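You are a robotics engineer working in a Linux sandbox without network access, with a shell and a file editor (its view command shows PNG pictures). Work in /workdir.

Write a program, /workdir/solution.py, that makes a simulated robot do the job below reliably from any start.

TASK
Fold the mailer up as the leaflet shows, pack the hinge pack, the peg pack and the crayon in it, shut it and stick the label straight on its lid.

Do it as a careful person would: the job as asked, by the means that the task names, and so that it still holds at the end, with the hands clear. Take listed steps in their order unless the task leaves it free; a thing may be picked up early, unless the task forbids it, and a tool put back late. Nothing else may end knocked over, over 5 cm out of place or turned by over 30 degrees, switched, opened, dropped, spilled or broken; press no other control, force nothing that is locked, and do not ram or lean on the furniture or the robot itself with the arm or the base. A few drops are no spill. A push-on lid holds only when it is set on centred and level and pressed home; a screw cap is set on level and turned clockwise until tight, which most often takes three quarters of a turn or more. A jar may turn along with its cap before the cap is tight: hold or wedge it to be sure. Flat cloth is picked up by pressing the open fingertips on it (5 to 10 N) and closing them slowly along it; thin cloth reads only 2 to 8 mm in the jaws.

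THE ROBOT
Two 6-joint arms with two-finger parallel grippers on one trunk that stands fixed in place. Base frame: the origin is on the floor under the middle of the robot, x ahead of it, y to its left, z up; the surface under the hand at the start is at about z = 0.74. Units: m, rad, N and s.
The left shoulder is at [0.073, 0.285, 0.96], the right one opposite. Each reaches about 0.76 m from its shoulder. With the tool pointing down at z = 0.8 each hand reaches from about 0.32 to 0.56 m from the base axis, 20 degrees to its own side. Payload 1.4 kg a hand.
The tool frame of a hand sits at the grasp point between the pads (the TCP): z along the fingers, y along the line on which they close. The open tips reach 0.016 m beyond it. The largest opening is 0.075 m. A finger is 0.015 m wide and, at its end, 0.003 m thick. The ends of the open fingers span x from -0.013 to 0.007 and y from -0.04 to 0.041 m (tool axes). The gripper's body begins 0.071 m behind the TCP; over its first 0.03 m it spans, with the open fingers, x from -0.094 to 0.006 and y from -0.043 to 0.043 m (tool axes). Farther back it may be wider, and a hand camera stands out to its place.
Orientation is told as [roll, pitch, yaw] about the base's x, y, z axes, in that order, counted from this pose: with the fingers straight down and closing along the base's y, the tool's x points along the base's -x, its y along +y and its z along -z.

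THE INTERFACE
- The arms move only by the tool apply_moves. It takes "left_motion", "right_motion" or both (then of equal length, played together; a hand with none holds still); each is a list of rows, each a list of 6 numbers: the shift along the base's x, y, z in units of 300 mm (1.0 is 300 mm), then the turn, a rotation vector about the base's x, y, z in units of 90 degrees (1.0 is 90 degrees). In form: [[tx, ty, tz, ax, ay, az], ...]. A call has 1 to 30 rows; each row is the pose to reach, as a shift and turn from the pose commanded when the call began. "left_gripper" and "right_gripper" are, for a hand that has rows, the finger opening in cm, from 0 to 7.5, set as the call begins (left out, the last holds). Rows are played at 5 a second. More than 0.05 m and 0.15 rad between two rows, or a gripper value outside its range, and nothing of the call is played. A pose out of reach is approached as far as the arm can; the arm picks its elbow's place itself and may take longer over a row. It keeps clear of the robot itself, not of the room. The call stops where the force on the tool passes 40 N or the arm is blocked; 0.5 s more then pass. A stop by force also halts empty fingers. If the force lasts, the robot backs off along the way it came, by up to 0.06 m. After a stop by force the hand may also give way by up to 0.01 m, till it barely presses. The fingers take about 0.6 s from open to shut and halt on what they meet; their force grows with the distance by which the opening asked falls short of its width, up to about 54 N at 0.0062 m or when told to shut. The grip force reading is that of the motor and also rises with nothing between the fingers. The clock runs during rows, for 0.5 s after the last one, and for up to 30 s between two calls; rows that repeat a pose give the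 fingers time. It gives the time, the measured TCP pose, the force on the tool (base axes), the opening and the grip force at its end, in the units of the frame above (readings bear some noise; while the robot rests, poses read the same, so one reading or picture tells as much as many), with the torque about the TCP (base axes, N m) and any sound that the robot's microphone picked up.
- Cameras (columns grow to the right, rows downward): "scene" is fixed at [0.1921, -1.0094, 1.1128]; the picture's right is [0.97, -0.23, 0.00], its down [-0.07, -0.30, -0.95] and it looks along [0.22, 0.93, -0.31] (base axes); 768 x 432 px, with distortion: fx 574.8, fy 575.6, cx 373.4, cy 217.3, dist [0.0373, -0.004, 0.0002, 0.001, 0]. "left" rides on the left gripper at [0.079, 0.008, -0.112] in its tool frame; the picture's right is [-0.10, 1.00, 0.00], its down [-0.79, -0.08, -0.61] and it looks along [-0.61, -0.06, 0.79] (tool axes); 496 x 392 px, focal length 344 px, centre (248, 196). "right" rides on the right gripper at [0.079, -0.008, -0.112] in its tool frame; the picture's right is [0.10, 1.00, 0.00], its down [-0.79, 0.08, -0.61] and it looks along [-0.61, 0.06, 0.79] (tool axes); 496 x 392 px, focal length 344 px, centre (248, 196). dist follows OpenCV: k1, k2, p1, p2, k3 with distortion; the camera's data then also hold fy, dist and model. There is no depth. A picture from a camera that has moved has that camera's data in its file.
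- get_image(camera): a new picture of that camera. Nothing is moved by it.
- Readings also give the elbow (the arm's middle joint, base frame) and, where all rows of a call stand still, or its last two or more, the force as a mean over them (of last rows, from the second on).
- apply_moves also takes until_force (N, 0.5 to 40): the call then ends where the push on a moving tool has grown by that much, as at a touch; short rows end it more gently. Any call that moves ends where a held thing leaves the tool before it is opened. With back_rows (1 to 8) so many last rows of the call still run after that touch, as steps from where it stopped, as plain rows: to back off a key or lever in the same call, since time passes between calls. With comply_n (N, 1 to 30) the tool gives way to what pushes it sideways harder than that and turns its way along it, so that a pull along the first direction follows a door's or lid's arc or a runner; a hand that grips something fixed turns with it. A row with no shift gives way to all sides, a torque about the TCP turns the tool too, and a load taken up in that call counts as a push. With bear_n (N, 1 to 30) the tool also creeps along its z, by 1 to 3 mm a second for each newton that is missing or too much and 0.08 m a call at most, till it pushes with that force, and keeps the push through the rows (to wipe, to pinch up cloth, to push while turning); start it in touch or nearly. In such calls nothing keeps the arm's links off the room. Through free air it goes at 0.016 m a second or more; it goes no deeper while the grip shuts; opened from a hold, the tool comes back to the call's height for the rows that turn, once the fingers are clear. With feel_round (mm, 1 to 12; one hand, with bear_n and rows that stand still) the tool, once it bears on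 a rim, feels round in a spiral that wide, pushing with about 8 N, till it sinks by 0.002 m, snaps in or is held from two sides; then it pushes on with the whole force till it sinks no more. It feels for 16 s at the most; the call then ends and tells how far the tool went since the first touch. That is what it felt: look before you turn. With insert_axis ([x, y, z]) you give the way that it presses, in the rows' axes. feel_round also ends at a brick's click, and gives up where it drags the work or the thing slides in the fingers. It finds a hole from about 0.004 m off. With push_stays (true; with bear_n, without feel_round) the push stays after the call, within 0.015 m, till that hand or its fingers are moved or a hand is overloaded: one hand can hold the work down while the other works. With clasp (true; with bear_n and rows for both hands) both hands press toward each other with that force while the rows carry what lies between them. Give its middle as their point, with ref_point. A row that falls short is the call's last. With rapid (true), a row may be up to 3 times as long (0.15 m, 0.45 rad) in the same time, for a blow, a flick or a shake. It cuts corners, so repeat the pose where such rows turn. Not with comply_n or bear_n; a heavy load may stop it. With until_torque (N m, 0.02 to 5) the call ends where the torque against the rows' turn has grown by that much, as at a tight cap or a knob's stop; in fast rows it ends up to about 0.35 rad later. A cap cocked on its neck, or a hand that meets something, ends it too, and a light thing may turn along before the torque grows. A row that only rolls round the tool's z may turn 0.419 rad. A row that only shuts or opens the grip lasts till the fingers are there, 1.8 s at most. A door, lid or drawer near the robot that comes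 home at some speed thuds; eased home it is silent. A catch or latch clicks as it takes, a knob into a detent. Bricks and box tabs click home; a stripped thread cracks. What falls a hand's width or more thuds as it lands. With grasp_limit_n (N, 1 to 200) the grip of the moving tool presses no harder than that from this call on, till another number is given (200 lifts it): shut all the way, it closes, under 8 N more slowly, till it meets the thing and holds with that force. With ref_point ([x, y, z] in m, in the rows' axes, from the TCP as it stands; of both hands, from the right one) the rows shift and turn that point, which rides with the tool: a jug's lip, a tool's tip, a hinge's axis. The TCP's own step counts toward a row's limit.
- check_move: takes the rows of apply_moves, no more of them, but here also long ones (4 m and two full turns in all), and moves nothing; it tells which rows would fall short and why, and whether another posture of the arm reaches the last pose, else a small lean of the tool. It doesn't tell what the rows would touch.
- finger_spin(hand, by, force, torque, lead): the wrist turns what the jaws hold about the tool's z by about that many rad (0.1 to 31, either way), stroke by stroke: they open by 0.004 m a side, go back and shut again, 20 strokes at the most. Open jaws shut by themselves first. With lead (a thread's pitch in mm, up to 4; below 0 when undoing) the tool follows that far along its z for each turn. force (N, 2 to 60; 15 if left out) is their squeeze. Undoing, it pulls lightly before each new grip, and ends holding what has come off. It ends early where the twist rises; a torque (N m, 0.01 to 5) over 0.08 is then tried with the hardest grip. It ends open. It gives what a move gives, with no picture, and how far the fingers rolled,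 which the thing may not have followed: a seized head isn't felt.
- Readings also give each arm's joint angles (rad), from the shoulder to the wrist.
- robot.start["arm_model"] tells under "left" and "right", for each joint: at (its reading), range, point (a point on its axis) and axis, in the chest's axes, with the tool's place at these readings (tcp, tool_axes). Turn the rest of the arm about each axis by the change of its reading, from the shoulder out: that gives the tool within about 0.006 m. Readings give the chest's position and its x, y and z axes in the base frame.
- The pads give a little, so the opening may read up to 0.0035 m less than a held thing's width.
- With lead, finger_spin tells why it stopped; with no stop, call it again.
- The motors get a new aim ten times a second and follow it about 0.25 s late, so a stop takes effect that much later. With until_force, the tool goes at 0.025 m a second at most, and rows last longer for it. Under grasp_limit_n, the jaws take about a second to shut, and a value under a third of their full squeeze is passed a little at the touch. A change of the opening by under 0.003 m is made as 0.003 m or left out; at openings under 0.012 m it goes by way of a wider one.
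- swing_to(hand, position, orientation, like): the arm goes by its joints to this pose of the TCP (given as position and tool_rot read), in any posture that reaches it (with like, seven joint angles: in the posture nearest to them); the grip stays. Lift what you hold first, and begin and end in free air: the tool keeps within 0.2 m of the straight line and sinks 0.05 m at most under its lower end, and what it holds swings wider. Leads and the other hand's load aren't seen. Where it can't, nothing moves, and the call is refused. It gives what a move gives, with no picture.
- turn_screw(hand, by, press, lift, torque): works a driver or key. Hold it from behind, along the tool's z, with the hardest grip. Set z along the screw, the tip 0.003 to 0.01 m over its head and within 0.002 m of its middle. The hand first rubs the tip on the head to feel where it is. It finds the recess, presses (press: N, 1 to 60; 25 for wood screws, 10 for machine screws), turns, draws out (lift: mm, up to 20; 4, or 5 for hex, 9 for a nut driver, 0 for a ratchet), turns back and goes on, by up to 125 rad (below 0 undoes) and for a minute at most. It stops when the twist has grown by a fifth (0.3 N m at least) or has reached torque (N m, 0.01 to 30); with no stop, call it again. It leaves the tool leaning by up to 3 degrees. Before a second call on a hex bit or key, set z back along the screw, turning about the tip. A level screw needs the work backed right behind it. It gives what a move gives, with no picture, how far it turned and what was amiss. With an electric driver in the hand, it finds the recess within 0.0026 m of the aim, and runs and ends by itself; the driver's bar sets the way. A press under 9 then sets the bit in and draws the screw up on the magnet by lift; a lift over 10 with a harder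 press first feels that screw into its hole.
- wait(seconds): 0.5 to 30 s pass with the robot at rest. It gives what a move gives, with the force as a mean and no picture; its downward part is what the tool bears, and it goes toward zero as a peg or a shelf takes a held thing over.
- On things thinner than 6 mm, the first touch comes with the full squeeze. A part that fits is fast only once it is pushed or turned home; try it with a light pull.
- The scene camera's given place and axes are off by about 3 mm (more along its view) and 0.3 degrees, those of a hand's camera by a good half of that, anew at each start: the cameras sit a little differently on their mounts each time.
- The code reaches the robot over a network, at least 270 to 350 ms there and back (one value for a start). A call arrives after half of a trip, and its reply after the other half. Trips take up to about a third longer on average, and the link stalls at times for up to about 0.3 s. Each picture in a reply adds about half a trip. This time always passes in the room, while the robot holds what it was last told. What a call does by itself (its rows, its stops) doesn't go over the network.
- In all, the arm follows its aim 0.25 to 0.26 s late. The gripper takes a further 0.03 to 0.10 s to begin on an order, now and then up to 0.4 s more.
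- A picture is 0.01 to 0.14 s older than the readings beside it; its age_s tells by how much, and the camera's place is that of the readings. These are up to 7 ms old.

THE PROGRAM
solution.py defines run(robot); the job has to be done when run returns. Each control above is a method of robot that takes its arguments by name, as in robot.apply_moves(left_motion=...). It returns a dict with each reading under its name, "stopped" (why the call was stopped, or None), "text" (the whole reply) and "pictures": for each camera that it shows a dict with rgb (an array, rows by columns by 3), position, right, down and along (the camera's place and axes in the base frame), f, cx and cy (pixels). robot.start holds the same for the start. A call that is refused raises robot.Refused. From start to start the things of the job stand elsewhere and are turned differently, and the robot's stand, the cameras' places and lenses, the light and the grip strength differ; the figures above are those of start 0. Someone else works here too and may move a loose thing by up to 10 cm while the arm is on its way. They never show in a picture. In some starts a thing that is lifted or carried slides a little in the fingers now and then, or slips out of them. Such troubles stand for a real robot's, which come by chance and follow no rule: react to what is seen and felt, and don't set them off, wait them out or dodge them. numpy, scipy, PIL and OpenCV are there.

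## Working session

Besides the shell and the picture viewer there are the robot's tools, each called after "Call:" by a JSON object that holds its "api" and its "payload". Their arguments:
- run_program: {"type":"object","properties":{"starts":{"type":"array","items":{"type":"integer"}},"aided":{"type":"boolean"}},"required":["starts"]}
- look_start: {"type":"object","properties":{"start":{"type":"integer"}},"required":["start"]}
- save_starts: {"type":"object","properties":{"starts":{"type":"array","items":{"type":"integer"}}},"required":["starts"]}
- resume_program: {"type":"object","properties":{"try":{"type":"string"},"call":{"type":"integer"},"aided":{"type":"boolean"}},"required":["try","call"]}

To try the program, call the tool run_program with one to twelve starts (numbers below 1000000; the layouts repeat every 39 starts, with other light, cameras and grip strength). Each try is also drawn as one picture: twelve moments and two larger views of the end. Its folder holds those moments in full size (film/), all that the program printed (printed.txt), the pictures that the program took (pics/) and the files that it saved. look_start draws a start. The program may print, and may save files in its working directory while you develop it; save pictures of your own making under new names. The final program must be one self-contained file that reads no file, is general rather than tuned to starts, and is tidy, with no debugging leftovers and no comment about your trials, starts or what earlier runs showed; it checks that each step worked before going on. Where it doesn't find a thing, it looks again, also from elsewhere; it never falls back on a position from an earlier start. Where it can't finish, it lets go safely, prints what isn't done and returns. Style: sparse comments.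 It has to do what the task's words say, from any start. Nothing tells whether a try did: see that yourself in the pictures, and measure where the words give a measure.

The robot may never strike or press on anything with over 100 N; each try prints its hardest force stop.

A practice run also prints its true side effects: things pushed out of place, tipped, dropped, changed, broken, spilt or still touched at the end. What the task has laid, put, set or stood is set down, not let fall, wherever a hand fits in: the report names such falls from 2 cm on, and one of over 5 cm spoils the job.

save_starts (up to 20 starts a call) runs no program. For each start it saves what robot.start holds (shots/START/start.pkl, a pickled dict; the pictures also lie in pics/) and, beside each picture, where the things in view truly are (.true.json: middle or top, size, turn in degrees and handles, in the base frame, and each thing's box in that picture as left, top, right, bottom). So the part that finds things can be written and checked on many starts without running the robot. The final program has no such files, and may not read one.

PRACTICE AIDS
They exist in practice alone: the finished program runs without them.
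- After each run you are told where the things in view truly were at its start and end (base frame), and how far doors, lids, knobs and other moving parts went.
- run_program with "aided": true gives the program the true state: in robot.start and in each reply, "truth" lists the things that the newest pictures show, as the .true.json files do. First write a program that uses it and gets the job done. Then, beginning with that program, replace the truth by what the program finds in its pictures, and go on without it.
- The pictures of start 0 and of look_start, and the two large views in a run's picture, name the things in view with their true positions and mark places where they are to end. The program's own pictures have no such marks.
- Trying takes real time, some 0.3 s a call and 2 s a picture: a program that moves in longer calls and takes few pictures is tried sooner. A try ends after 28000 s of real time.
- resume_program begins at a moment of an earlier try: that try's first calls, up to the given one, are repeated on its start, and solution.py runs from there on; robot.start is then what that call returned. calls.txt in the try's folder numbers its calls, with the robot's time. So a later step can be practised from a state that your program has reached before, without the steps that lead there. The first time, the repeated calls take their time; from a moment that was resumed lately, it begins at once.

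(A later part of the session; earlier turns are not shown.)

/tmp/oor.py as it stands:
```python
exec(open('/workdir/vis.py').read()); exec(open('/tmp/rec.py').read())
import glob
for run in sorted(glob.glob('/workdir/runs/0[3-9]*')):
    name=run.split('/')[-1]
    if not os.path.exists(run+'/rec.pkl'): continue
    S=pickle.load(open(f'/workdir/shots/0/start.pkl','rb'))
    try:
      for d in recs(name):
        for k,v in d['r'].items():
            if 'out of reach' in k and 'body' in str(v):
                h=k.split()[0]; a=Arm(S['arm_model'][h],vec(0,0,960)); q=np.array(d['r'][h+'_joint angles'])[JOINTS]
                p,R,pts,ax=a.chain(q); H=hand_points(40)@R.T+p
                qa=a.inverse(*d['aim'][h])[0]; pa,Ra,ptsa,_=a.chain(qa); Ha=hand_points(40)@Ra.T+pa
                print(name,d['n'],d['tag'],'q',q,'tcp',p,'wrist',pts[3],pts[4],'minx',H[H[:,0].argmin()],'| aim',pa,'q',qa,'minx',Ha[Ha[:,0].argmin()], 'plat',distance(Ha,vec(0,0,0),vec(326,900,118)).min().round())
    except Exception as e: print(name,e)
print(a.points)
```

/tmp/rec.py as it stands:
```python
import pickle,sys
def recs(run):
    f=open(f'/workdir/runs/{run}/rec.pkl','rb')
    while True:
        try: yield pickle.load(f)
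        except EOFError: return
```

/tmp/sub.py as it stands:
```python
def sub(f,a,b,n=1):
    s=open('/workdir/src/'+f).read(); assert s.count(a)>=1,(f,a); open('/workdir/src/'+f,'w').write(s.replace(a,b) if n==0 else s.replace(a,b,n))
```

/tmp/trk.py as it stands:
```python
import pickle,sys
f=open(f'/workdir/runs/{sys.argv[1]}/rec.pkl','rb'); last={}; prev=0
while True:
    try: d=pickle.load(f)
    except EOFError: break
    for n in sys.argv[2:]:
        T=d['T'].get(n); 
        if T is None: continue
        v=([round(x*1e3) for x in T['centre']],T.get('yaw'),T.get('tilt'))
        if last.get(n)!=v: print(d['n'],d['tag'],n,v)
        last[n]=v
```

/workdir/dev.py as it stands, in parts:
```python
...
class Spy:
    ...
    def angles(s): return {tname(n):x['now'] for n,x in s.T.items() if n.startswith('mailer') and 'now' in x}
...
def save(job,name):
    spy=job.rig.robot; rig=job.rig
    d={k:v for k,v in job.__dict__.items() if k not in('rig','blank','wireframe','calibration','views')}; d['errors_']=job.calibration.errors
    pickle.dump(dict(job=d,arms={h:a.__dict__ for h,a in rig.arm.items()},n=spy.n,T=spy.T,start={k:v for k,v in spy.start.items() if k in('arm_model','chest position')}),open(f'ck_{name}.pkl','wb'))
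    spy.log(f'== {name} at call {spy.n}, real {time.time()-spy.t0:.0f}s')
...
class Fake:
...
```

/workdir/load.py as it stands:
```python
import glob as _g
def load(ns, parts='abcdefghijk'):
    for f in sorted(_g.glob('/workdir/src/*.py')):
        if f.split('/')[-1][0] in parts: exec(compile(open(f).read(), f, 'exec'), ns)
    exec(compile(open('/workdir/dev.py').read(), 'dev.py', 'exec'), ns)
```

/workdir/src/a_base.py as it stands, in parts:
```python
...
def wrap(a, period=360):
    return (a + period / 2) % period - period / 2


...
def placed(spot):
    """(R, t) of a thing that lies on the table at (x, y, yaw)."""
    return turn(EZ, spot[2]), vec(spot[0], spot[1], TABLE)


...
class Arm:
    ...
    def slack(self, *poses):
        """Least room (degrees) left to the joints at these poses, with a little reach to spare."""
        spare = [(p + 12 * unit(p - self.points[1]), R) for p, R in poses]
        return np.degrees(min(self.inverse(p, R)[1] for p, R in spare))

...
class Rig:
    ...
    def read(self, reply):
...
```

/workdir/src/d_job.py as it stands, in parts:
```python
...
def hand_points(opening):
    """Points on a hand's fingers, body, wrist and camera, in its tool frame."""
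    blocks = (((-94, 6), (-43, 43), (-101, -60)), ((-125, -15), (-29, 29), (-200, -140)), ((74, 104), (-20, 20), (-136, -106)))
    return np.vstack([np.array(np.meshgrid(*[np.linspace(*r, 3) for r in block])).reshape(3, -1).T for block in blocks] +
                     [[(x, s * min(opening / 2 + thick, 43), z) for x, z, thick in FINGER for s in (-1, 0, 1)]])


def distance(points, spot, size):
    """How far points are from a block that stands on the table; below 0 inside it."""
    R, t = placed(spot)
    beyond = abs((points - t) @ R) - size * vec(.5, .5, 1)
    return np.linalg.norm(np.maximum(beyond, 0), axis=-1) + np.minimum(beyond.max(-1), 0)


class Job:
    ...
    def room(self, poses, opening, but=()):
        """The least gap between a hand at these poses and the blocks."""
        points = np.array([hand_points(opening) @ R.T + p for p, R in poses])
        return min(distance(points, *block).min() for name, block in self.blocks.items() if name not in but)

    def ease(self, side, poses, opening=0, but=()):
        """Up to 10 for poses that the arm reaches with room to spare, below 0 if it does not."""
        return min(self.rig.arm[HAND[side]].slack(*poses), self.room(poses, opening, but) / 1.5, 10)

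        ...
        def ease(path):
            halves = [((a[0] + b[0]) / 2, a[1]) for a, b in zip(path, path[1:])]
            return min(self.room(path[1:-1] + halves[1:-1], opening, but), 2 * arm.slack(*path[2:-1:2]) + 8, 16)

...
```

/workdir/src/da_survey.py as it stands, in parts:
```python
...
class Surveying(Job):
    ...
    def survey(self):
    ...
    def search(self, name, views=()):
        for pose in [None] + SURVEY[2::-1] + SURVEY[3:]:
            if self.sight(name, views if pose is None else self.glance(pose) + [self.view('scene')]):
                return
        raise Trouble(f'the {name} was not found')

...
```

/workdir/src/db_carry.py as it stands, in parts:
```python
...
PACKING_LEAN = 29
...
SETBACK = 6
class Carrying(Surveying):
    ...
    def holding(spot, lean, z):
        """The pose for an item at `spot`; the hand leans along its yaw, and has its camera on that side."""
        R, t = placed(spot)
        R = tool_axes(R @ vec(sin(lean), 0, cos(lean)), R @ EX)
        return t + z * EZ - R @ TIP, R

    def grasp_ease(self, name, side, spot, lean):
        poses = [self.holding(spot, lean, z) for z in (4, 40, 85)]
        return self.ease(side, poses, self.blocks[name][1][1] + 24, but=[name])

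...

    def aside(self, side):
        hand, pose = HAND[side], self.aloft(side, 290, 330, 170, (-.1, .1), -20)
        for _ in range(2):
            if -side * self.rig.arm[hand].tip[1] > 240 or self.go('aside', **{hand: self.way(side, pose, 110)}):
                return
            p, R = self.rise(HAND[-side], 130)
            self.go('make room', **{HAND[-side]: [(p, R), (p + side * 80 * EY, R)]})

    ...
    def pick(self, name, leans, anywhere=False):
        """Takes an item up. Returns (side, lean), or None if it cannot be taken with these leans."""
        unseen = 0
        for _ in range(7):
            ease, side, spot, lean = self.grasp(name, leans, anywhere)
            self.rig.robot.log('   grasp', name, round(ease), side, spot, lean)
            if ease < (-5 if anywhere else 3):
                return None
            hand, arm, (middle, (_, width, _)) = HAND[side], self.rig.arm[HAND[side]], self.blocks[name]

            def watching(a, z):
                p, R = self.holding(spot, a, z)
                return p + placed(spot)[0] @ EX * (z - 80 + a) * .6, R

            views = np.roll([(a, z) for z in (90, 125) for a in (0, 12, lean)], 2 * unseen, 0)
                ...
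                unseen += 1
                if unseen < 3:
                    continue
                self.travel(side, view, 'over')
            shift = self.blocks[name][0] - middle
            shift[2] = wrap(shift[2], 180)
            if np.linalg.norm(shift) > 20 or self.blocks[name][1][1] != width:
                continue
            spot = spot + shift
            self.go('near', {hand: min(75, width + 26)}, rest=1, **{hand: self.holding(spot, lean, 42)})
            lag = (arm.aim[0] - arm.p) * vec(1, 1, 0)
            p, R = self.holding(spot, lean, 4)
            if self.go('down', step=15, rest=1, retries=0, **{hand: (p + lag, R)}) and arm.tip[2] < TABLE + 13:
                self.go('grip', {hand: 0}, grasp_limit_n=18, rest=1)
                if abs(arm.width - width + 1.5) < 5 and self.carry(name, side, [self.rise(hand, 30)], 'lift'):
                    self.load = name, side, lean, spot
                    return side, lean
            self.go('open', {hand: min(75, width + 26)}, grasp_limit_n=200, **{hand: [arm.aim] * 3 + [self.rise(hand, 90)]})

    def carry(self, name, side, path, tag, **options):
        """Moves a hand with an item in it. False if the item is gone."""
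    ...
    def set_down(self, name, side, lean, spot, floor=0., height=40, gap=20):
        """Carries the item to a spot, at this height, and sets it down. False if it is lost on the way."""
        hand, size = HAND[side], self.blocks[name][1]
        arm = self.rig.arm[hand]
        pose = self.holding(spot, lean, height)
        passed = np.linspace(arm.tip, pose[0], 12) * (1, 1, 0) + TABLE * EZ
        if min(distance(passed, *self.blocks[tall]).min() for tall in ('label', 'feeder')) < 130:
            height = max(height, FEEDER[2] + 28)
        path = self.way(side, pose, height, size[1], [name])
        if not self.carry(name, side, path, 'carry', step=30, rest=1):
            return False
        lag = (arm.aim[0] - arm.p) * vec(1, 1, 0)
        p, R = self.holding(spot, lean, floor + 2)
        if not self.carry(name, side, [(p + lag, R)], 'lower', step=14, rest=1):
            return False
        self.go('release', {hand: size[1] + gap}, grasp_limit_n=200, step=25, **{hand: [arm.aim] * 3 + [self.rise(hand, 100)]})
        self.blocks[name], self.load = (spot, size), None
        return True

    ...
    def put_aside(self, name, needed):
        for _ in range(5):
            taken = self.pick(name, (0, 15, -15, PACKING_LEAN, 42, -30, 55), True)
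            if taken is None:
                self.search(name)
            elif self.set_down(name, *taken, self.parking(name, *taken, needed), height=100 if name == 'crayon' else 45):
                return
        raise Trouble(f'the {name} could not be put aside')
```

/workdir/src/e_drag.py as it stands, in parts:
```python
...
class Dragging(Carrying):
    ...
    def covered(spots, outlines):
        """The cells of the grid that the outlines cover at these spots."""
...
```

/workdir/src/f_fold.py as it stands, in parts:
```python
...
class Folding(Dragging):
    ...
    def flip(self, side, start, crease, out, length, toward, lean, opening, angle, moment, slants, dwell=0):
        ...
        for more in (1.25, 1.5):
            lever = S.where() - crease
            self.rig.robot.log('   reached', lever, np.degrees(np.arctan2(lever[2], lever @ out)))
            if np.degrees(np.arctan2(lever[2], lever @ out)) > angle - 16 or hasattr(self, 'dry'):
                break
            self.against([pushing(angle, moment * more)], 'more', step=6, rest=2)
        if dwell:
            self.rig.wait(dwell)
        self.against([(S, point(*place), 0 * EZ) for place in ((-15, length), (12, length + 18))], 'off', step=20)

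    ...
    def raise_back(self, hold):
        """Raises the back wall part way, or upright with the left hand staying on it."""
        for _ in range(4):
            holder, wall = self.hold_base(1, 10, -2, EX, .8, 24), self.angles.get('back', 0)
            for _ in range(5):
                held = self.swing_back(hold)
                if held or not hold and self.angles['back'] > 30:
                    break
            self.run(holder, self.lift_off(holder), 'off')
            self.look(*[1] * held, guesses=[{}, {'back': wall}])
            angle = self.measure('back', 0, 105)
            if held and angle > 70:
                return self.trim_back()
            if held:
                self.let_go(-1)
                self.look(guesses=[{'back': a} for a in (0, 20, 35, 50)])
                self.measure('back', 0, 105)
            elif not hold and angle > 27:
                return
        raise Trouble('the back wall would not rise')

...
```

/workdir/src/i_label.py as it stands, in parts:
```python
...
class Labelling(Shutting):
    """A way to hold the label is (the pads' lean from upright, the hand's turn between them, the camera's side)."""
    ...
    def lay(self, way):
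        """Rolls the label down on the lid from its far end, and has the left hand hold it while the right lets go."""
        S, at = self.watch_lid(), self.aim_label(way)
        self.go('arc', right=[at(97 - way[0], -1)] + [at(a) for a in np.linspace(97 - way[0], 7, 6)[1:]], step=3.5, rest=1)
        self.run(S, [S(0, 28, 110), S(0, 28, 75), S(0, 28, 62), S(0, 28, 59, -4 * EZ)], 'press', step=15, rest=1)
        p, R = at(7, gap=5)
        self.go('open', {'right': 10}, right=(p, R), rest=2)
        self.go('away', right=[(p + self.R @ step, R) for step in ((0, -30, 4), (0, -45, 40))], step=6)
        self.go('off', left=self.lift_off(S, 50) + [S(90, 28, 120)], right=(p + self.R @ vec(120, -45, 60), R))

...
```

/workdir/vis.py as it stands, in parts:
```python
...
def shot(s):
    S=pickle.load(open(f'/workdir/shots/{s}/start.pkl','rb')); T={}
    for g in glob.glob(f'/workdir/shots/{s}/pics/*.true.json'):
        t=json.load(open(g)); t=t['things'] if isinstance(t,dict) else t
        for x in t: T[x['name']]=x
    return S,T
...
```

```bash
cd /workdir && python /tmp/trk.py 067_start68 mailer 'mailer front wall' 'mailer right front ear' | awk '$1>=208 && $1<=218'; grep -h -A3 ' off .*F=8[3-9]' runs/067_start{65,72,70}/log.txt | grep -A1 'R(5' | cut -c1-170; cat vis.py | head -40; ls runs/067_start68/film; sed -n 228,240p runs/067_start68/calls.txt
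```

```text
209 hold mailer ([388, 81, 741], -89.0, 0)
212 fold mailer front wall ([356, 80, 760], None, None)
212 fold mailer right front ear ([354, -38, 763], None, None)
215 off mailer front wall ([331, 80, 770], None, None)
215 off mailer right front ear ([332, -39, 769], None, None)
216 off mailer ([390, 80, 754], -89.0, 13)
216 off mailer front wall ([341, 80, 795], None, None)
216 off mailer right front ear ([342, -39, 794], None, None)
217 look mailer ([424, -62, 845], -146.0, 48)
217 look mailer front wall ([387, -50, 906], None, None)
217 look mailer right front ear ([295, -111, 863], None, None)
156 off t435 L(-38,19,-5) d(53,48,74) F(-3,-1,28) g0 R(55,-39,81) d(-0,3,0) F(-3,2,0) g50  M385,-25,-89 feR=-9 F=86 feL=-9 beL=82
157 off t437 L(-35,19,75) d(3,0,-0) F(1,1,-2) g0  M385,-25,-89 feR=-9 F=86 feL=-9 beL=82
--
195 off t513 L(-35,24,-1) d(32,50,50) F(-1,-1,27) g0 R(52,-41,80) d(-3,1,-1) F(-3,1,-0) g51  M361,97,-92 feL=-8 B=34 feR=-8 F=86
196 off t514 L(-35,23,77) d(0,-1,-2) F(-0,-2,-0) g0  M361,97,-92 feL=-8 B=34 feR=-8 F=85
--
171 off t460 L(-35,21,-0) d(35,49,55) F(-2,-0,30) g0 R(53,-41,81) d(-2,1,-1) F(-2,1,0) g50  M383,89,-90 feR=-10 feL=-10 F=86 B=29
172 off t462 L(-34,18,77) d(1,-3,-3) F(-0,-0,-0) g0  M383,89,-90 feR=-10 feL=-10 F=86 B=29
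import sys,json; sys.path.insert(0,'/workdir')
from load import load; load(globals())
def shot(s):
    S=pickle.load(open(f'/workdir/shots/{s}/start.pkl','rb')); T={}
    for g in glob.glob(f'/workdir/shots/{s}/pics/*.true.json'):
        t=json.load(open(g)); t=t['things'] if isinstance(t,dict) else t
        for x in t: T[x['name']]=x
    return S,T
def boxof(T): m=T['mailer']; return turn(EZ,m['yaw']),vec(m['centre'][0]*1e3,m['centre'][1]*1e3,740)
def mosaic(ims,out,cols,scale=1):
    ims=[cv2.resize(np.clip(i if i.ndim==3 else np.dstack([i]*3),0,255).astype(np.uint8),None,fx=scale,fy=scale,interpolation=cv2.INTER_AREA) for i in ims]
    H=max(i.shape[0] for i in ims); W=max(i.shape[1] for i in ims)
    sheet([cv2.copyMakeBorder(i,0,H-i.shape[0],0,W-i.shape[1],0) for i in ims],out,cols)
def recorded(run):
    out=[]
    for f in sorted(glob.glob(f'/workdir/runs/{run}/p[0-9]*_*.pkl'),key=lambda f:int(f.split('/p')[-1].split('_')[0])):
        d=pickle.load(open(f,'rb')); c=f[:-4].split('_')[-1]
        V=View(d['pic'],c,np.array(d['last'][c+'_joint angles'])[JOINTS] if c in HANDS else None); V.d=d; out.append(V)
    return out
def cards(Vs,spot):
    R,t=placed(spot); P=np.array([(x,y,3) for x in np.arange(-80,81,8) for y in np.arange(-100,200,8)],float)[None]@R.T+t; out={}
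    for c in('scene',)+HANDS:
        X=np.vstack([V.sample(np.dstack([V.light,V.red,V.yellow,V.brown]),P)[0] for V in Vs if V.camera==c]); out[c]=np.median(X[X[:,3]>.99,:3],0)
    return out
def overlay(W,V,spot,angles,zoom=1):
    R,t=placed(spot); P,_=W.visible(angles,R.T@(V.place-t)); im=V.rgb[...,::-1].copy(); im[V.clear<.5]//=2; uv=V.pixels(P@R.T+t)
    if V.camera=='scene':
        c=np.clip(V.pixels(t+30*EZ)-(124,110),0,(768-248,432-196)).astype(int); im=cv2.resize(im[c[1]:c[1]+196,c[0]:c[0]+248],None,fx=2,fy=2,interpolation=cv2.INTER_CUBIC); uv=(uv-c+.5)*2-.5
    for u in uv:
        if abs(u).max()<900: cv2.circle(im,tuple(np.round(u*8).astype(int)),6,(255,255,0),-1,16,3)
    return im
def true_angles(T): return {tname(n):x['now'] for n,x in T.items() if n.startswith('mailer') and 'now' in x}
00_0s.png
01_34s.png
02_80s.png
03_121s.png
04_174s.png
05_211s.png
06_292s.png
07_357s.png
08_445s.png
09_560s.png
10_605s.png
11_640s.png
```

```bash
cd /workdir && ALL=1 ./lg 067_start65 1 150 | sed -n '/== shut/,$p' | grep -v img | cut -c1-140; python /tmp/trk.py 067_start65 label 'mailer lid' | awk '$1>=395'; python /tmp/la.py 067 | cut -c1-200 | head -30
```

```text
== shut at call 375, real 1883s
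   choice ((0.3, -0.1, 1), array([1., 0., 0.])) -8
376 aside t960 L(-352,-104,170) d(-3,3,0) F(0,0,0) g0  
377 over t964 R(85,-76,99) d(2,2,3) F(0,-1,0) g0  
378 turn t968 R(91,-19,52) d(0,-5,0) F(-0,-2,1) g0  
379 off t970 R(95,-43,102) d(2,-0,-4) F(1,-1,-1) g0  
380 look t974 L(-195,-71,171) d(0,-1,1) F(-1,-1,-1) g0 R(193,-71,170) d(-2,-1,-0) F(1,-1,-0) g0  
   LOOK err [23.   2.6 10.6] moved [13.3  0.8 -2.2] score 1.51 !!!
   choice (50, 150, 0.3) 10
384 aside t981 L(-368,-62,169) d(-1,1,-1) F(0,-0,-1) g0  
385 over t986 R(498,-85,152) d(-3,-1,2) F(-1,-0,0) g75  
   way 7.0 (55, 0, 1) (55, 0, 1)
387 near t992 R(553,-107,82) d(1,-1,5) F(-1,1,-0) g20  
   shift [-0.6  0.3 -2.2]
389 in t995 R(545,-80,72) d(2,-2,5) F(-1,-0,-0) g20  
390 pinch t997 R(546,-76,84) d(3,2,16) F(1,-1,2) g0  
391 pull t1002 R(554,-125,150) d(-2,0,-4) F(-0,0,0) g0  
   choice ((-1, -0.4, 0), 0.1) 8
394 watch t1008 L(-54,19,196) d(-4,0,-0) F(-1,1,-1) g0  
396 carry t1014 R(-2,-16,127) d(-2,-0,-1) F(0,1,-0) g0  
   AIM [ 1.3  1.4 10.5] [-3.1 -1.6  0. ]
398 aim t1016 R(-4,-15,130) d(-2,2,1) F(1,0,0) g0  
   AIM [-0.8  2.6 12.7] [-0.9 -2.4  0.3]
400 aim t1019 R(-2,-18,128) d(-1,2,-2) F(-0,1,-1) g0  
   AIM [-0.4 -0.2 12.8] [ 1.5 -2.   0.3]
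402 arc t1025 R(-3,-38,76) d(-2,1,3) F(1,-0,-0) g0  
403 press t1028 L(-4,25,58) d(9,6,20) F(-1,0,3) g0  
404 open t1030 R(-1,-38,74) d(-0,-2,-3) F(-0,0,-0) g10  
405 away t1034 R(-2,-80,117) d(-1,0,-0) F(1,0,-0) g10  
406 off t1036 L(-90,30,119) d(0,2,-1) F(1,1,-0) g0 R(119,-80,137) d(0,1,-0) F(-0,1,0) g10  
407 aside t1041 R(272,-243,169) d(1,-0,-1) F(-1,-2,-2) g10  
408 over t1045 L(1,39,88) d(1,-1,3) F(0,0,2) g34  
409 dab t1048 L(-0,39,67) d(-0,-1,-5) F(1,2,-1) g34  
410 dab t1051 L(-2,20,67) d(-2,-1,-5) F(0,-0,-1) g34  
411 dab t1054 L(-1,2,67) d(-1,0,-5) F(3,2,0) g34  
412 dab t1057 L(-0,-19,65) d(-0,-2,-7) F(-1,-0,-0) g34  
413 dab t1061 L(-2,-35,66) d(-2,1,-6) F(-2,-2,0) g34  
   choice ((-1, -0.4, 0), 0.1) 8
414 watch t1065 L(-50,19,193) d(-0,-0,-4) F(0,1,0) g0  
417 aside t1072 L(-363,-57,171) d(3,2,1) F(0,0,-0) g0  
== done at call 417, real 2039s
   CHECK hinge(-43,-0,13) y-89 t0 peg p(10,0,12) y89 t0 crayo(59,-3,12) y-90 t0 label(1,17,59) y9 t3
396 carry label ([454, -2, 840], -74.0, 42)
398 aim label ([454, 1, 844], -75.0, 41)
400 aim label ([451, -1, 841], -76.0, 42)
402 arc label ([441, -6, 810], -76.0, 3)
403 press label ([440, -6, 809], -76.0, 4)
404 open label ([438, -7, 805], -76.0, 2)
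404 open mailer lid ([441, -5, 797], None, None)
405 away label ([436, -8, 799], -76.0, 2)
409 dab label ([436, -8, 799], -76.0, 3)
067_start65 [ 1.3  1.4 10.5] [-3.1 -1.6  0. ] | (array([ 1.3,  1.4, 10.5]), array([-3.1, -1.6,  0. ]))
067_start65 [-0.8  2.6 12.7] [-0.9 -2.4  0.3] | (array([-0.8,  2.6, 12.7]), array([-0.9, -2.4,  0.3]))
067_start65 [-0.4 -0.2 12.8] [ 1.5 -2.   0.3] | (array([-0.4, -0.2, 12.8]), array([ 1.5, -2. ,  0.3]))
['r0', 's0']
067_start67 [ 3.4 -0.6 20.7] [-0.  -1.7 -0.5] | (array([ 3.4, -0.6, 20.7]), array([-0. , -1.7, -0.5]))
067_start67 [1.3 0.8 8.5] [ 0.4 -2.  -0.1] | (array([1.3, 0.8, 8.5]), array([ 0.4, -2. , -0.1]))
067_start67 [ 2.4 -0.6  8. ] [-0.1 -0.6 -0.7] | (array([ 2.4, -0.6,  8. ]), array([-0.1, -0.6, -0.7]))
067_start67 [ 0.   1.7 11. ] [ 0.1 -2.4 -0.2] | (array([ 0. ,  1.7, 11. ]), array([ 0.1, -2.4, -0.2]))
['r0', 's0']
067_start69 [ 6.4 -1.4 15.4] [-1.6 -1.4 -1.2] | (array([ 6.4, -1.4, 15.4]), array([-1.6, -1.4, -1.2]))
067_start69 [ 2.6  1.6 13.4] [-0.4 -1.7 -0.4] | (array([ 2.6,  1.6, 13.4]), array([-0.4, -1.7, -0.4]))
067_start69 [-1.7  1.  15.7] [ 1.2 -2.1 -0. ] | (array([-1.7,  1. , 15.7]), array([ 1.2, -2.1, -0. ]))
067_start69 [-3.4 -2.1 14.9] [ 1.1 -1.3  0.4] | (array([-3.4, -2.1, 14.9]), array([ 1.1, -1.3,  0.4]))
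['r0', 's0']
067_start71 [ 2.4 -3.2 19.7] [-0.1 -1.3  0.8] | (array([ 2.4, -3.2, 19.7]), array([-0.1, -1.3,  0.8]))
067_start71 [ 1.2 -1.1 11.5] [-0.4 -1.5  0. ] | (array([ 1.2, -1.1, 11.5]), array([-0.4, -1.5,  0. ]))
067_start71 [ 0.3 -1.1 11.1] [-0.4 -1.3  0.2] | (array([ 0.3, -1.1, 11.1]), array([-0.4, -1.3,  0.2]))
['r0', 's0']
067_start72 [ 3.5  1.7 12.5] [-0.5 -1.6 -0.9] | (array([ 3.5,  1.7, 12.5]), array([-0.5, -1.6, -0.9]))
067_start72 [-0.4  1.  15.4] [-0.5 -1.9 -0.3] | (array([-0.4,  1. , 15.4]), array([-0.5, -1.9, -0.3]))
['r0', 's0']
067_start73 [ 1.1 -1.3 19.3] [-0.3 -0.8  1. ] | (array([ 1.1, -1.3, 19.3]), array([-0.3, -0.8,  1. ]))
067_start73 [2.  0.  8.7] [-0.1 -0.7  0.1] | (array([2. , 0. , 8.7]), array([-0.1, -0.7,  0.1]))
067_start73 [-1.2  0.9 12.1] [ 0.2 -0.9  0.2] | (array([-1.2,  0.9, 12.1]), array([ 0.2, -0.9,  0.2]))
067_start73 [-1.9  1.2 14.6] [-0.9 -2.1  0.2] | (array([-1.9,  1.2, 14.6]), array([-0.9, -2.1,  0.2]))
['r0', 's0']
```

```bash
cd /workdir && cat > /tmp/lay.py <<'E'
import sys,glob,numpy as np,re
sys.path.insert(0,'/tmp'); from rec import recs
for run in sorted(g for a in sys.argv[1:] for g in glob.glob('/workdir/runs/'+a+'*')):
    name=run.split('/')[-1]; R=list(recs(name)); 
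    k=[i for i,d in enumerate(R) if d['tag']=='arc']
    if not k: continue
    T=R[-1]['T']; c=np.array(T['mailer lid']['centre'])*1e3; f=np.array(T['mailer front wall']['centre'])*1e3; b=np.array(T['mailer back wall']['centre'])*1e3
    Y=(b-f)[:2]; Y/=np.linalg.norm(Y); X=np.array([Y[1],-Y[0]]); yaw=np.degrees(np.arctan2(X[1],X[0])); out=[]
    for d in R[k[0]:k[0]+4]+R[-1:]:
        L=d['T']['label']; v=np.array(L['centre'])*1e3-c; out.append(f"{d['tag']}({v[:2]@X:.0f},{v[:2]@Y:.0f},{v[2]:.0f} y{L['yaw']-yaw:.0f} t{L['tilt']})")
    log=open(run+'/log.txt').read(); n=R[k[0]]['n']
    print(name[4:],*out,re.search(rf'\n{n} arc t\d+ (R\S+)',log)[1],re.search(rf'\n{n+1} press t\d+ (L\S+ d\S+ F\S+)',log)[1],re.findall(r'way \S+ (.*)',log)[-1])
E
python /tmp/lay.py 065 066 067
```

```text
start0 arc(-1,2,10 y-0 t4) press(-1,1,10 y-0 t2) open(-1,-0,8 y-0 t3) away(-1,-1,3 y-0 t3) look(-1,-1,2 y-0 t3) R(-7,-33,72) L(-1,28,63) d(9,10,22) F(-0,0,6) R(-4,-78,107) d(2,-0,-4) F(0,0,-1) g10  
start11 arc(-1,4,10 y0 t2) press(-1,4,10 y0 t2) open(-2,3,7 y0 t2) away(-2,2,3 y0 t2) look(-2,1,2 y0 t3) R(-8,-27,71) L(-1,28,64) d(10,10,24) F(-2,0,9) R(-7,-71,105) d(-0,1,-2) F(-0,0,-2) g10  
start12 arc(2,2,10 y1 t3) press(2,2,10 y1 t3) open(2,1,7 y1 t3) away(2,-0,3 y1 t3) look(2,-0,2 y1 t3) R(-1,-34,75) L(-1,27,62) d(9,9,21) F(-2,-3,7) R(3,-78,108) d(3,0,-4) F(2,-2,0) g10  
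start16 arc(1,3,10 y-1 t3) press(1,3,10 y0 t2) open(1,2,8 y0 t3) away(1,1,2 y0 t3) look(1,1,2 y0 t3) R(-4,-35,75) L(-1,27,63) d(9,9,21) F(-2,-1,6) R(-1,-80,111) d(2,-1,-5) F(0,1,-1) g10  
start6 arc(-1,6,34 y-2 t32) press(-1,2,31 y-2 t61) open(-1,5,33 y-1 t56) away(-2,-8,3 y-3 t2) look(-2,-8,2 y-2 t3) R(-27,-10,107) L(1,32,66) d(12,14,26) F(-0,0,5) R(-23,-66,105) d(-0,1,-1) F(-1,1,-1) g10  
start7 arc(0,1,10 y0 t2) press(0,1,10 y0 t3) open(0,0,7 y0 t3) away(-0,-1,2 y0 t3) look(-0,-1,2 y0 t3) R(-5,-31,72) L(-2,28,63) d(9,10,23) F(-0,1,6) R(-3,-75,108) d(0,1,-2) F(-0,-0,-1) g10  
start8 arc(-4,4,14 y0 t2) press(-5,3,13 y0 t2) open(-5,2,11 y0 t2) away(-4,1,6 y0 t1) look(-4,1,2 y0 t3) R(-3,-36,80) L(-1,27,63) d(11,8,23) F(-1,-1,6) R(-0,-82,113) d(1,-0,-3) F(-0,-0,-0) g10  
start9 arc(0,2,13 y-2 t2) press(0,2,12 y-2 t2) open(1,-0,9 y-2 t1) away(1,-1,3 y-2 t1) look(1,-2,2 y-2 t3) R(-3,-35,79) L(-1,27,65) d(10,9,24) F(-1,1,5) R(-2,-78,118) d(-0,2,-0) F(0,0,-1) g10  
start18 arc(-0,4,10 y1 t3) press(-0,4,10 y1 t3) open(-1,2,6 y1 t3) away(-1,1,3 y1 t3) aside(-1,1,2 y1 t3) R(-3,-30,73) L(-4,28,59) d(7,9,19) F(-2,0,8) R(-2,-74,113) d(-1,0,-0) F(1,0,1) g10  
start19 arc(-1,1,10 y1 t3) press(-1,1,10 y1 t3) open(-0,-1,6 y1 t3) away(-0,-1,2 y1 t3) aside(-0,-1,2 y1 t3) R(-6,-36,74) L(-1,27,62) d(10,9,22) F(-1,-2,6) R(-6,-81,109) d(-1,1,-2) F(-1,0,-0) g10  
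start20 arc(3,5,10 y1 t3) press(3,5,10 y1 t3) open(3,3,6 y1 t3) away(3,3,3 y1 t3) aside(3,3,2 y1 t3) R(-4,-31,71) L(-2,26,59) d(9,8,19) F(-2,-2,7) R(-3,-76,106) d(-1,1,-1) F(1,1,-1) g10  
start21 arc(1,4,10 y-0 t3) press(1,4,10 y-0 t3) open(1,3,7 y1 t3) away(1,2,3 y1 t3) aside(1,2,2 y1 t3) R(-5,-34,72) L(-1,27,62) d(8,9,20) F(-1,-1,6) R(-3,-68,86) d(0,11,-21) F(0,0,-1) g10  right OUT OF REACH: row 10 (ro 
start22 arc(-0,4,10 y-0 t5) press(-0,4,10 y-0 t3) open(-0,2,7 y-0 t3) away(-0,1,2 y-0 t3) aside(-0,1,2 y-0 t3) R(-6,-37,69) L(-1,27,60) d(8,9,19) F(-0,-0,6) R(-3,-82,101) d(2,-0,-4) F(1,1,-0) g10  
start24 arc(-2,1,10 y0 t3) press(-1,1,10 y0 t3) open(-1,-1,6 y0 t3) away(-1,-1,2 y0 t3) aside(-1,-1,2 y0 t3) R(-6,-39,73) L(-1,30,65) d(9,12,24) F(-0,-2,7) R(-1,-84,103) d(2,1,-5) F(0,0,-1) g10  
start26 arc(1,5,11 y0 t2) press(1,4,11 y0 t1) open(1,5,12 y0 t1) away(1,2,3 y0 t1) aside(1,2,3 y0 t1) R(-3,-33,75) L(-3,27,59) d(7,8,18) F(-1,-0,7) R(-2,-76,111) d(1,2,-3) F(-2,1,-0) g10  
start27 arc(0,1,10 y0 t4) press(0,1,10 y0 t3) open(0,0,7 y0 t3) away(-0,-1,2 y0 t3) aside(-0,-1,2 y0 t3) R(-4,-31,71) L(-1,28,63) d(10,9,23) F(-3,-0,5) R(-3,-74,105) d(-1,2,-2) F(-0,1,-1) g10  
start65 arc(1,-0,13 y-3 t3) press(1,-1,12 y-3 t4) open(1,-3,8 y-3 t2) away(1,-6,2 y-3 t2) aside(1,-6,2 y-3 t3) R(-3,-38,76) L(-4,25,58) d(9,6,20) F(-1,0,3) R(-2,-80,117) d(-1,0,-0) F(1,0,-0) g10  
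start67 arc(-3,1,10 y0 t3) press(-3,1,10 y0 t3) open(-3,-0,8 y0 t3) away(-3,-1,3 y0 t3) aside(-3,-1,2 y0 t3) R(-6,-35,74) L(-1,27,64) d(9,9,22) F(-1,-0,6) R(-4,-79,108) d(1,-1,-4) F(1,0,0) g10  
start69 arc(3,3,10 y1 t3) press(2,3,10 y1 t2) open(3,1,6 y1 t1) away(3,1,2 y1 t1) aside(3,1,2 y1 t3) R(-3,-30,72) L(-2,26,61) d(9,8,21) F(-0,-0,5) R(-2,-75,109) d(0,1,-1) F(1,1,-1) g10  
start71 arc(-2,2,10 y1 t3) press(-2,2,10 y1 t2) open(-2,0,7 y1 t2) away(-1,-1,2 y1 t3) aside(-1,-1,2 y1 t3) R(-6,-29,72) L(-1,27,61) d(11,8,22) F(-3,-2,6) R(-6,-72,110) d(-1,1,-1) F(-0,-0,-1) g10  
start72 arc(-2,1,11 y-1 t4) press(-2,0,11 y-1 t2) open(-2,-1,8 y-1 t2) away(-2,-3,2 y-1 t2) aside(-2,-3,2 y-1 t3) R(-3,-34,76) L(-2,27,61) d(9,8,20) F(-1,0,5) R(-1,-78,113) d(1,1,-4) F(-0,-0,-0) g10  
start73 arc(0,2,10 y0 t3) press(0,1,10 y0 t3) open(0,0,7 y0 t3) away(-0,-1,2 y0 t3) aside(1,-1,2 y0 t3) R(-4,-33,72) L(-1,26,61) d(10,8,21) F(-1,-1,5) R(-2,-77,107) d(0,1,-3) F(-0,0,-0) g10  
```

```bash
cd /workdir && cat > /tmp/e3.py <<'E'
exec(open('/tmp/sub.py').read())
s=open('/workdir/src/db_carry.py').read()
a=s.index("    def grasp_ease"); b=s.index("    def aside")
s=s[:a]+'''    def span(self, name, twist=0):
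        """An item's width between pads that are turned by so much from its sides."""
        return (self.blocks[name][1][1] + 15 * abs(sin(twist))) / abs(cos(twist))

    def grasp_ease(self, name, side, spot, lean, twist=0):
        poses = [self.holding(spot, lean, z) for z in (4, 40, 85)]
        return self.ease(side, poses, self.span(name, twist) + 24, but=[name])

    def grasp(self, name, leans, anywhere):
        """The easiest way to take an item, as (ease, side, spot, lean). If need be, it is taken near an end or askew."""
        middle, size = self.blocks[name]
        ends, ways = (size[0] / 2 - 15, 15 - size[0] / 2), []
        holds = [(SETBACK, 0)] + [(off, 0) for off in ends] + [
            (off, twist) for twist in (22, -22, 38, -38) for off in (0, .7 * ends[0], .7 * ends[1]) if self.span(name, twist) < 58]
        for rank, (off, twist) in enumerate(holds if anywhere else holds[:1]):
            for lean, half, side in product(leans, (0, 180), sorted(HAND, key=lambda s: s * middle[1])):
                spot = middle + placed(middle + half * EZ)[0] @ EX * off + (half + twist) * EZ
                ways.append((self.grasp_ease(name, side, spot, lean, twist) - 3 * bool(rank) - abs(twist) / 20, side, spot, lean))
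            if max(way[0] for way in ways) > (5 if rank < 2 else 2):
                break
        return max(ways, key=lambda way: way[0])

'''+s[b:]
open('/workdir/src/db_carry.py','w').write(s)
sub('db_carry.py',"""            spot = spot + shift
            self.go('near', {hand: min(75, width + 26)}, rest=1,""","""            span, spot = self.span(name, spot[2] - middle[2]), spot + shift
            self.go('near', {hand: min(75, span + 26)}, rest=1,""")
sub('db_carry.py',"if abs(arm.width - width + 1.5) < 5 and","if width - 6.5 < arm.width < span + 3.5 and")
sub('db_carry.py',"self.go('open', {hand: min(75, width + 26)},","self.go('open', {hand: min(75, span + 26)},")
sub('db_carry.py',"self.go('release', {hand: size[1] + gap},","self.go('release', {hand: min(75, max(size[1], arm.width) + gap)},")
sub('i_label.py',"S(0, 28, 59, -4 * EZ)], 'press', step=15, rest=1)","S(0, 28, 59, -7 * EZ)], 'press', step=15, rest=2)")
sub('f_fold.py',"for place in ((-15, length), (12, length + 18))], 'off'","for place in ((-15, length), (12, length + 18), (16, length + 38))], 'off'")
sub('f_fold.py',"if held or not hold and self.angles['back'] > 30:","if held or not hold and self.angles['back'] > 38:")
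sub('f_fold.py',"elif not hold and angle > 27:","elif not hold and angle > 35 - 2 * attempt:")
sub('f_fold.py','''        """Raises the back wall part way, or upright with the left hand staying on it."""
        for _ in range(4):''','''        """Raises the back wall upright with the left hand staying on it, or so far that the lid cannot tip the mailer."""
        for attempt in range(4):''')
E
python /tmp/e3.py && cat > /tmp/cov.py <<'E'
exec(open('/workdir/vis.py').read())
F=Fake(25); j=Labelling(F); rng=np.random.default_rng(int(sys.argv[1]))
import time
for s in range(int(sys.argv[1]),39,2):
    S,T=shot(s); L=T['label']; sp=vec(*np.array(L['centre'][:2])*1e3,L['yaw']+90)
    j.blocks={'platform':j.blocks['platform'],'label':(sp,LABEL+FEEDER*EZ),'feeder':(np.r_[sp[:2]+(placed(sp)[0]@EX*38)[:2],sp[2]],FEEDER)}
    for n in SIZES: j.blocks[n]=(vec(*np.array(T[n]['centre'][:2])*1e3,T[n]['yaw']),SIZES[n])
    for n in SIZES:
        b=j.blocks[n]
        for k in range(3):
            a=rng.uniform(0,360); d=vec(cos(a),sin(a),0)*(0,15,75)[k]; sp=b[0]+d
            if sp[0]<205 or min(distance(placed(sp)[1]+5*EZ,*v) for m,v in j.blocks.items() if m!=n and m!='platform')<50: continue
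            j.blocks[n]=(sp,b[1]); t=time.time()
            e=j.grasp(n,(0,15,-15,29,42,-30,55),True)
            if e[0]<2.5: print(s,n,k,sp.round(),round(e[0]),e[1],round(wrap(e[2][2]-sp[2],180)),e[3],f'{time.time()-t:.0f}s',flush=True)
        j.blocks[n]=b
E
(timeout 570 python /tmp/cov.py 0 > /tmp/c0 2>&1 & timeout 570 python /tmp/cov.py 1 > /tmp/c1 2>&1; wait); cat /tmp/c0 /tmp/c1
```

```text
15 crayon 0 [ 210. -445. -103.] -3 1 -22 -15 8s
15 crayon 1 [ 219. -433. -103.] 2 1 0 -30 8s
31 crayon 0 [ 213. -189.  113.] -5 1 -38 -30 9s
31 crayon 1 [ 216. -174.  113.] -2 1 -38 -30 5s
```

```bash
cd /workdir && cat > /tmp/c31.py <<'E'
exec(open('/workdir/vis.py').read())
F=Fake(25); j=Labelling(F)
for s in (31,15):
    S,T=shot(s); L=T['label']; sp=vec(*np.array(L['centre'][:2])*1e3,L['yaw']+90)
    j.blocks={'platform':j.blocks['platform'],'label':(sp,LABEL+FEEDER*EZ),'feeder':(np.r_[sp[:2]+(placed(sp)[0]@EX*38)[:2],sp[2]],FEEDER)}
    n='crayon'; m=vec(*np.array(T[n]['centre'][:2])*1e3,T[n]['yaw']); j.blocks[n]=(m,SIZES[n]); a=j.rig.arm['right']; out=[]
    for off,tw,half,lean in product((-25,-17,0,17,25),(0,22,-22,38,-38,48,-48),(0,180),(0,8,15,-8,-15,-22,-30,-38,29,42,55)):
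        spot=m+placed(m)[0]@EX*off+(half+tw)*EZ; P=[j.holding(spot,lean,z) for z in(4,40,85)]
        r=j.room(P,j.span(n,tw)+24,[n])
        if r<-3: continue
        pts=np.array([hand_points(j.span(n,tw)+24)@R.T+p for p,R in P])
        sl=a.slack(*P); out.append((round(min(r/1.5,sl),1),off,tw,half,lean,round(sl),{k:round(distance(pts,*b).min()) for k,b in j.blocks.items() if k!=n},round(pts[...,2].min()-740)))
    print(s,m,sp); [print(o) for o in sorted(out,key=lambda o:-o[0])[:9]]
print(np.degrees(a.limits))
E
python /tmp/c31.py; grep -h "own body\|body" runs/06[3-7]*/log.txt | head; python /tmp/oor.py 2>&1 | cut -c1-330 | tail -12
```

```text
31 [ 213. -189.  113.] [ 297. -285.  -21.]
(np.float64(3.0), -25, -38, 180, -38, 21, {'platform': 5, 'label': 21, 'feeder': 35}, 1)
(np.float64(2.7), -25, -48, 180, -38, 19, {'platform': 4, 'label': 14, 'feeder': 29}, 1)
(np.float64(2.6), -25, -48, 180, -30, 25, {'platform': 4, 'label': 14, 'feeder': 29}, 2)
(np.float64(2.5), -25, -48, 180, -22, 32, {'platform': 4, 'label': 14, 'feeder': 29}, 2)
(np.float64(2.2), -25, -48, 180, -15, 37, {'platform': 3, 'label': 14, 'feeder': 30}, 3)
(np.float64(2.0), -25, -38, 180, -30, 28, {'platform': 3, 'label': 20, 'feeder': 33}, 2)
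(np.float64(1.0), -25, -38, 180, -22, 34, {'platform': 1, 'label': 20, 'feeder': 32}, 2)
(np.float64(0.9), -17, -38, 180, -38, 21, {'platform': 1, 'label': 28, 'feeder': 42}, 1)
(np.float64(0.6), -17, -48, 180, -38, 18, {'platform': 1, 'label': 22, 'feeder': 35}, 1)
15 [ 210. -445. -103.] [ 338. -409.  -21.]
(np.float64(8.7), 25, 48, 180, -30, 16, {'platform': 13, 'label': 52, 'feeder': 40}, 2)
(np.float64(8.0), 25, 48, 180, -38, 8, {'platform': 18, 'label': 54, 'feeder': 39}, 1)
(np.float64(6.6), 17, 48, 180, -38, 9, {'platform': 10, 'label': 47, 'feeder': 33}, 1)
(np.float64(6.5), 25, 38, 180, -38, 9, {'platform': 10, 'label': 61, 'feeder': 45}, 1)
(np.float64(6.4), 17, 48, 180, -30, 17, {'platform': 10, 'label': 46, 'feeder': 34}, 2)
(np.float64(6.2), 25, 38, 180, -30, 17, {'platform': 9, 'label': 58, 'feeder': 46}, 2)
(np.float64(4.1), 17, 48, 180, -22, 25, {'platform': 6, 'label': 45, 'feeder': 34}, 2)
(np.float64(4.1), 25, 38, 180, -22, 25, {'platform': 6, 'label': 55, 'feeder': 45}, 2)
(np.float64(4.1), 25, 48, 180, -22, 24, {'platform': 6, 'label': 51, 'feeder': 41}, 2)
[[-148.  173.]
 [ -88.  118.]
 [   2.  175.]
 [ -88.   88.]
 [   2.  178.]
 [-118.  118.]]
064_start15 358 near q [-0.7 -0.1  2.5  0.6  1.8  0.9] tcp [ 217.7 -423.1  820.6] wrist [ 216.8 -429.2 1066. ] [ 252.4 -458.5  995.9] minx [ 170.9 -499.8  899.4] | aim [ 222.9 -428.2  797. ] q [-0.5 -0.1  2.7  0.3  2.   1.2] minx [ 173.7 -475.7  895. ] plat 19.0
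066_start20 30 drag q [0.4 0.4 2.3 0.1 1.4 0.4] tcp [ 327.6 -143.   754.4] wrist [ 315.  -194.9  991.3] [ 370.2 -172.2  932.3] minx [ 196.9 -152.5  866.4] | aim [ 264.  -162.8  737.9] q [0.4 0.5 2.4 0.2 1.4 0.4] minx [ 156.8 -201.6  867.2] plat -6.0
066_start22 61 drag q [0.7 0.5 2.1 0.1 1.5 0.8] tcp [322.7 -32.1 763.8] wrist [ 308.6 -100.2  997.1] [357.6 -60.8 941.4] minx [190.  -74.8 865.2] | aim [ 230.7 -101.7  735. ] q [0.7 0.5 2.4 0.2 1.5 0.7] minx [120.3 -94.  867.2] plat -24.0
066_start24 56 drag q [0.5 0.5 2.3 0.1 1.4 0.6] tcp [318.3 -96.3 758. ] wrist [ 310.3 -156.   993.2] [ 362.6 -126.   934.8] minx [ 190.3 -147.1  861.7] | aim [ 263.5 -109.   739.8] q [0.6 0.5 2.3 0.2 1.4 0.6] minx [ 151.9 -152.5  863.9] plat -9.0
067_start68 76  q [0.6 0.5 2.2 0.1 1.5 0.6] tcp [332.5 -66.6 761. ] wrist [ 310.3 -124.7  996.8] [362.  -88.5 941.6] minx [196.4 -74.9 866.6] | aim [233.4 -82.7 740.7] q [0.7 0.5 2.4 0.1 1.5 0.8] minx [120.5 -85.  871. ] plat -23.0
067_start73 64 drag q [0.4 0.4 2.4 0.1 1.5 0.4] tcp [323.6 163.1 756.4] wrist [305.7 206.1 995.3] [361.5 184.8 936.6] minx [189.5 168.3 864.6] | aim [249.3 164.2 744.1] q [0.4 0.4 2.5 0.1 1.4 0.4] minx [138.2 209.6 867.9] plat -19.0
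[[  60.   300.   919.1]
 [  73.   284.8  960. ]
 [ 152.4  192.1 1194.1]
 [ 316.5    0.5 1196.7]
 [ 342.5  -29.8 1123. ]
 [ 317.1    0.2 1087.4]]
```

```bash
cd /workdir && cat > /tmp/e4.py <<'E'
exec(open('/tmp/sub.py').read())
sub('db_carry.py',"for twist in (22, -22, 38, -38) for off in (0, .7 * ends[0], .7 * ends[1]) if self.span(name, twist) < 58]","for twist in (22, -22, 40, -40) for off in (0, *ends) if self.span(name, twist) < 58]")
sub('db_carry.py',"def grasp(self, name, leans, anywhere):","def grasp(self, name, leans, anywhere, barred):")
sub('db_carry.py',"""                ways.append((self.grasp_ease(name, side, spot, lean, twist) - 3 * bool(rank) - abs(twist) / 20, side, spot, lean))
""","""                flaws = 3 * bool(rank) + abs(twist) / 20 + 5 * sum(a == lean and abs(spot - other).max() < 9 for other, a in barred)
                ways.append((self.grasp_ease(name, side, spot, lean, twist) - flaws, side, spot, lean))
""")
sub('db_carry.py',"""        unseen = 0
        for _ in range(7):
            ease, side, spot, lean = self.grasp(name, leans, anywhere)""","""        unseen, barred = 0, []
        for _ in range(7):
            ease, side, spot, lean = self.grasp(name, leans, anywhere, barred)""")
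sub('db_carry.py',"if ease < (-5 if anywhere else 3):","if ease < (-12 if anywhere else 3):")
sub('db_carry.py',"""                    return side, lean
""","""                    return side, lean
            else:
                barred.append((spot, lean))
""")
sub('db_carry.py',"(0, 15, -15, PACKING_LEAN, 42, -30, 55)","(0, 15, -15, PACKING_LEAN, 42, -26, 55, -36)")
E
python /tmp/e4.py; cp exp.py v/exp_full.py; cat > exp.py <<'E'
CHEAT=False
STOP=None
class Exp(Watch,Labelling): pass
def script(j):
    j.survey(); save(j,'survey')
    for n in SIZES:
        if j.grasp(n,[PACKING_LEAN],False,[])[0]<3 and j.grasp(n,(0,15,-15,29,42),False,[])[0]<5:
            j.put_aside(n,j.covered([j.spot],OUTLINES)); j.search(n); print(n,j.blocks[n][0],j.grasp(n,[PACKING_LEAN],False,[])[0])
E
sed -n '/def pick/,/def carry/p' src/db_carry.py
```

```text
    def pick(self, name, leans, anywhere=False):
        """Takes an item up. Returns (side, lean), or None if it cannot be taken with these leans."""
        unseen, barred = 0, []
        for _ in range(7):
            ease, side, spot, lean = self.grasp(name, leans, anywhere, barred)
            self.rig.robot.log('   grasp', name, round(ease), side, spot, lean)
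            if ease < (-12 if anywhere else 3):
                return None
            hand, arm, (middle, (_, width, _)) = HAND[side], self.rig.arm[HAND[side]], self.blocks[name]

            def watching(a, z):
                p, R = self.holding(spot, a, z)
                return p + placed(spot)[0] @ EX * (z - 80 + a) * .6, R

            views = np.roll([(a, z) for z in (90, 125) for a in (0, 12, lean)], 2 * unseen, 0)
            view = watching(*self.easiest(side, views, lambda c: [watching(*c)], 75, 5))
            self.travel(side, view, 'over', grip={hand: 75}, grasp_limit_n=200, rest=2)
            if not self.sight(name, [self.view(hand)]):
                self.search(name)
                unseen += 1
                if unseen < 3:
                    continue
                self.travel(side, view, 'over')
            shift = self.blocks[name][0] - middle
            shift[2] = wrap(shift[2], 180)
            if np.linalg.norm(shift) > 20 or self.blocks[name][1][1] != width:
                continue
            span, spot = self.span(name, spot[2] - middle[2]), spot + shift
            self.go('near', {hand: min(75, span + 26)}, rest=1, **{hand: self.holding(spot, lean, 42)})
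            lag = (arm.aim[0] - arm.p) * vec(1, 1, 0)
            p, R = self.holding(spot, lean, 4)
            if self.go('down', step=15, rest=1, retries=0, **{hand: (p + lag, R)}) and arm.tip[2] < TABLE + 13:
                self.go('grip', {hand: 0}, grasp_limit_n=18, rest=1)
                if width - 6.5 < arm.width < span + 3.5 and self.carry(name, side, [self.rise(hand, 30)], 'lift'):
                    self.load = name, side, lean, spot
                    return side, lean
            else:
                barred.append((spot, lean))
            self.go('open', {hand: min(75, span + 26)}, grasp_limit_n=200, **{hand: [arm.aim] * 3 + [self.rise(hand, 90)]})

    def carry(self, name, side, path, tag, **options):
```

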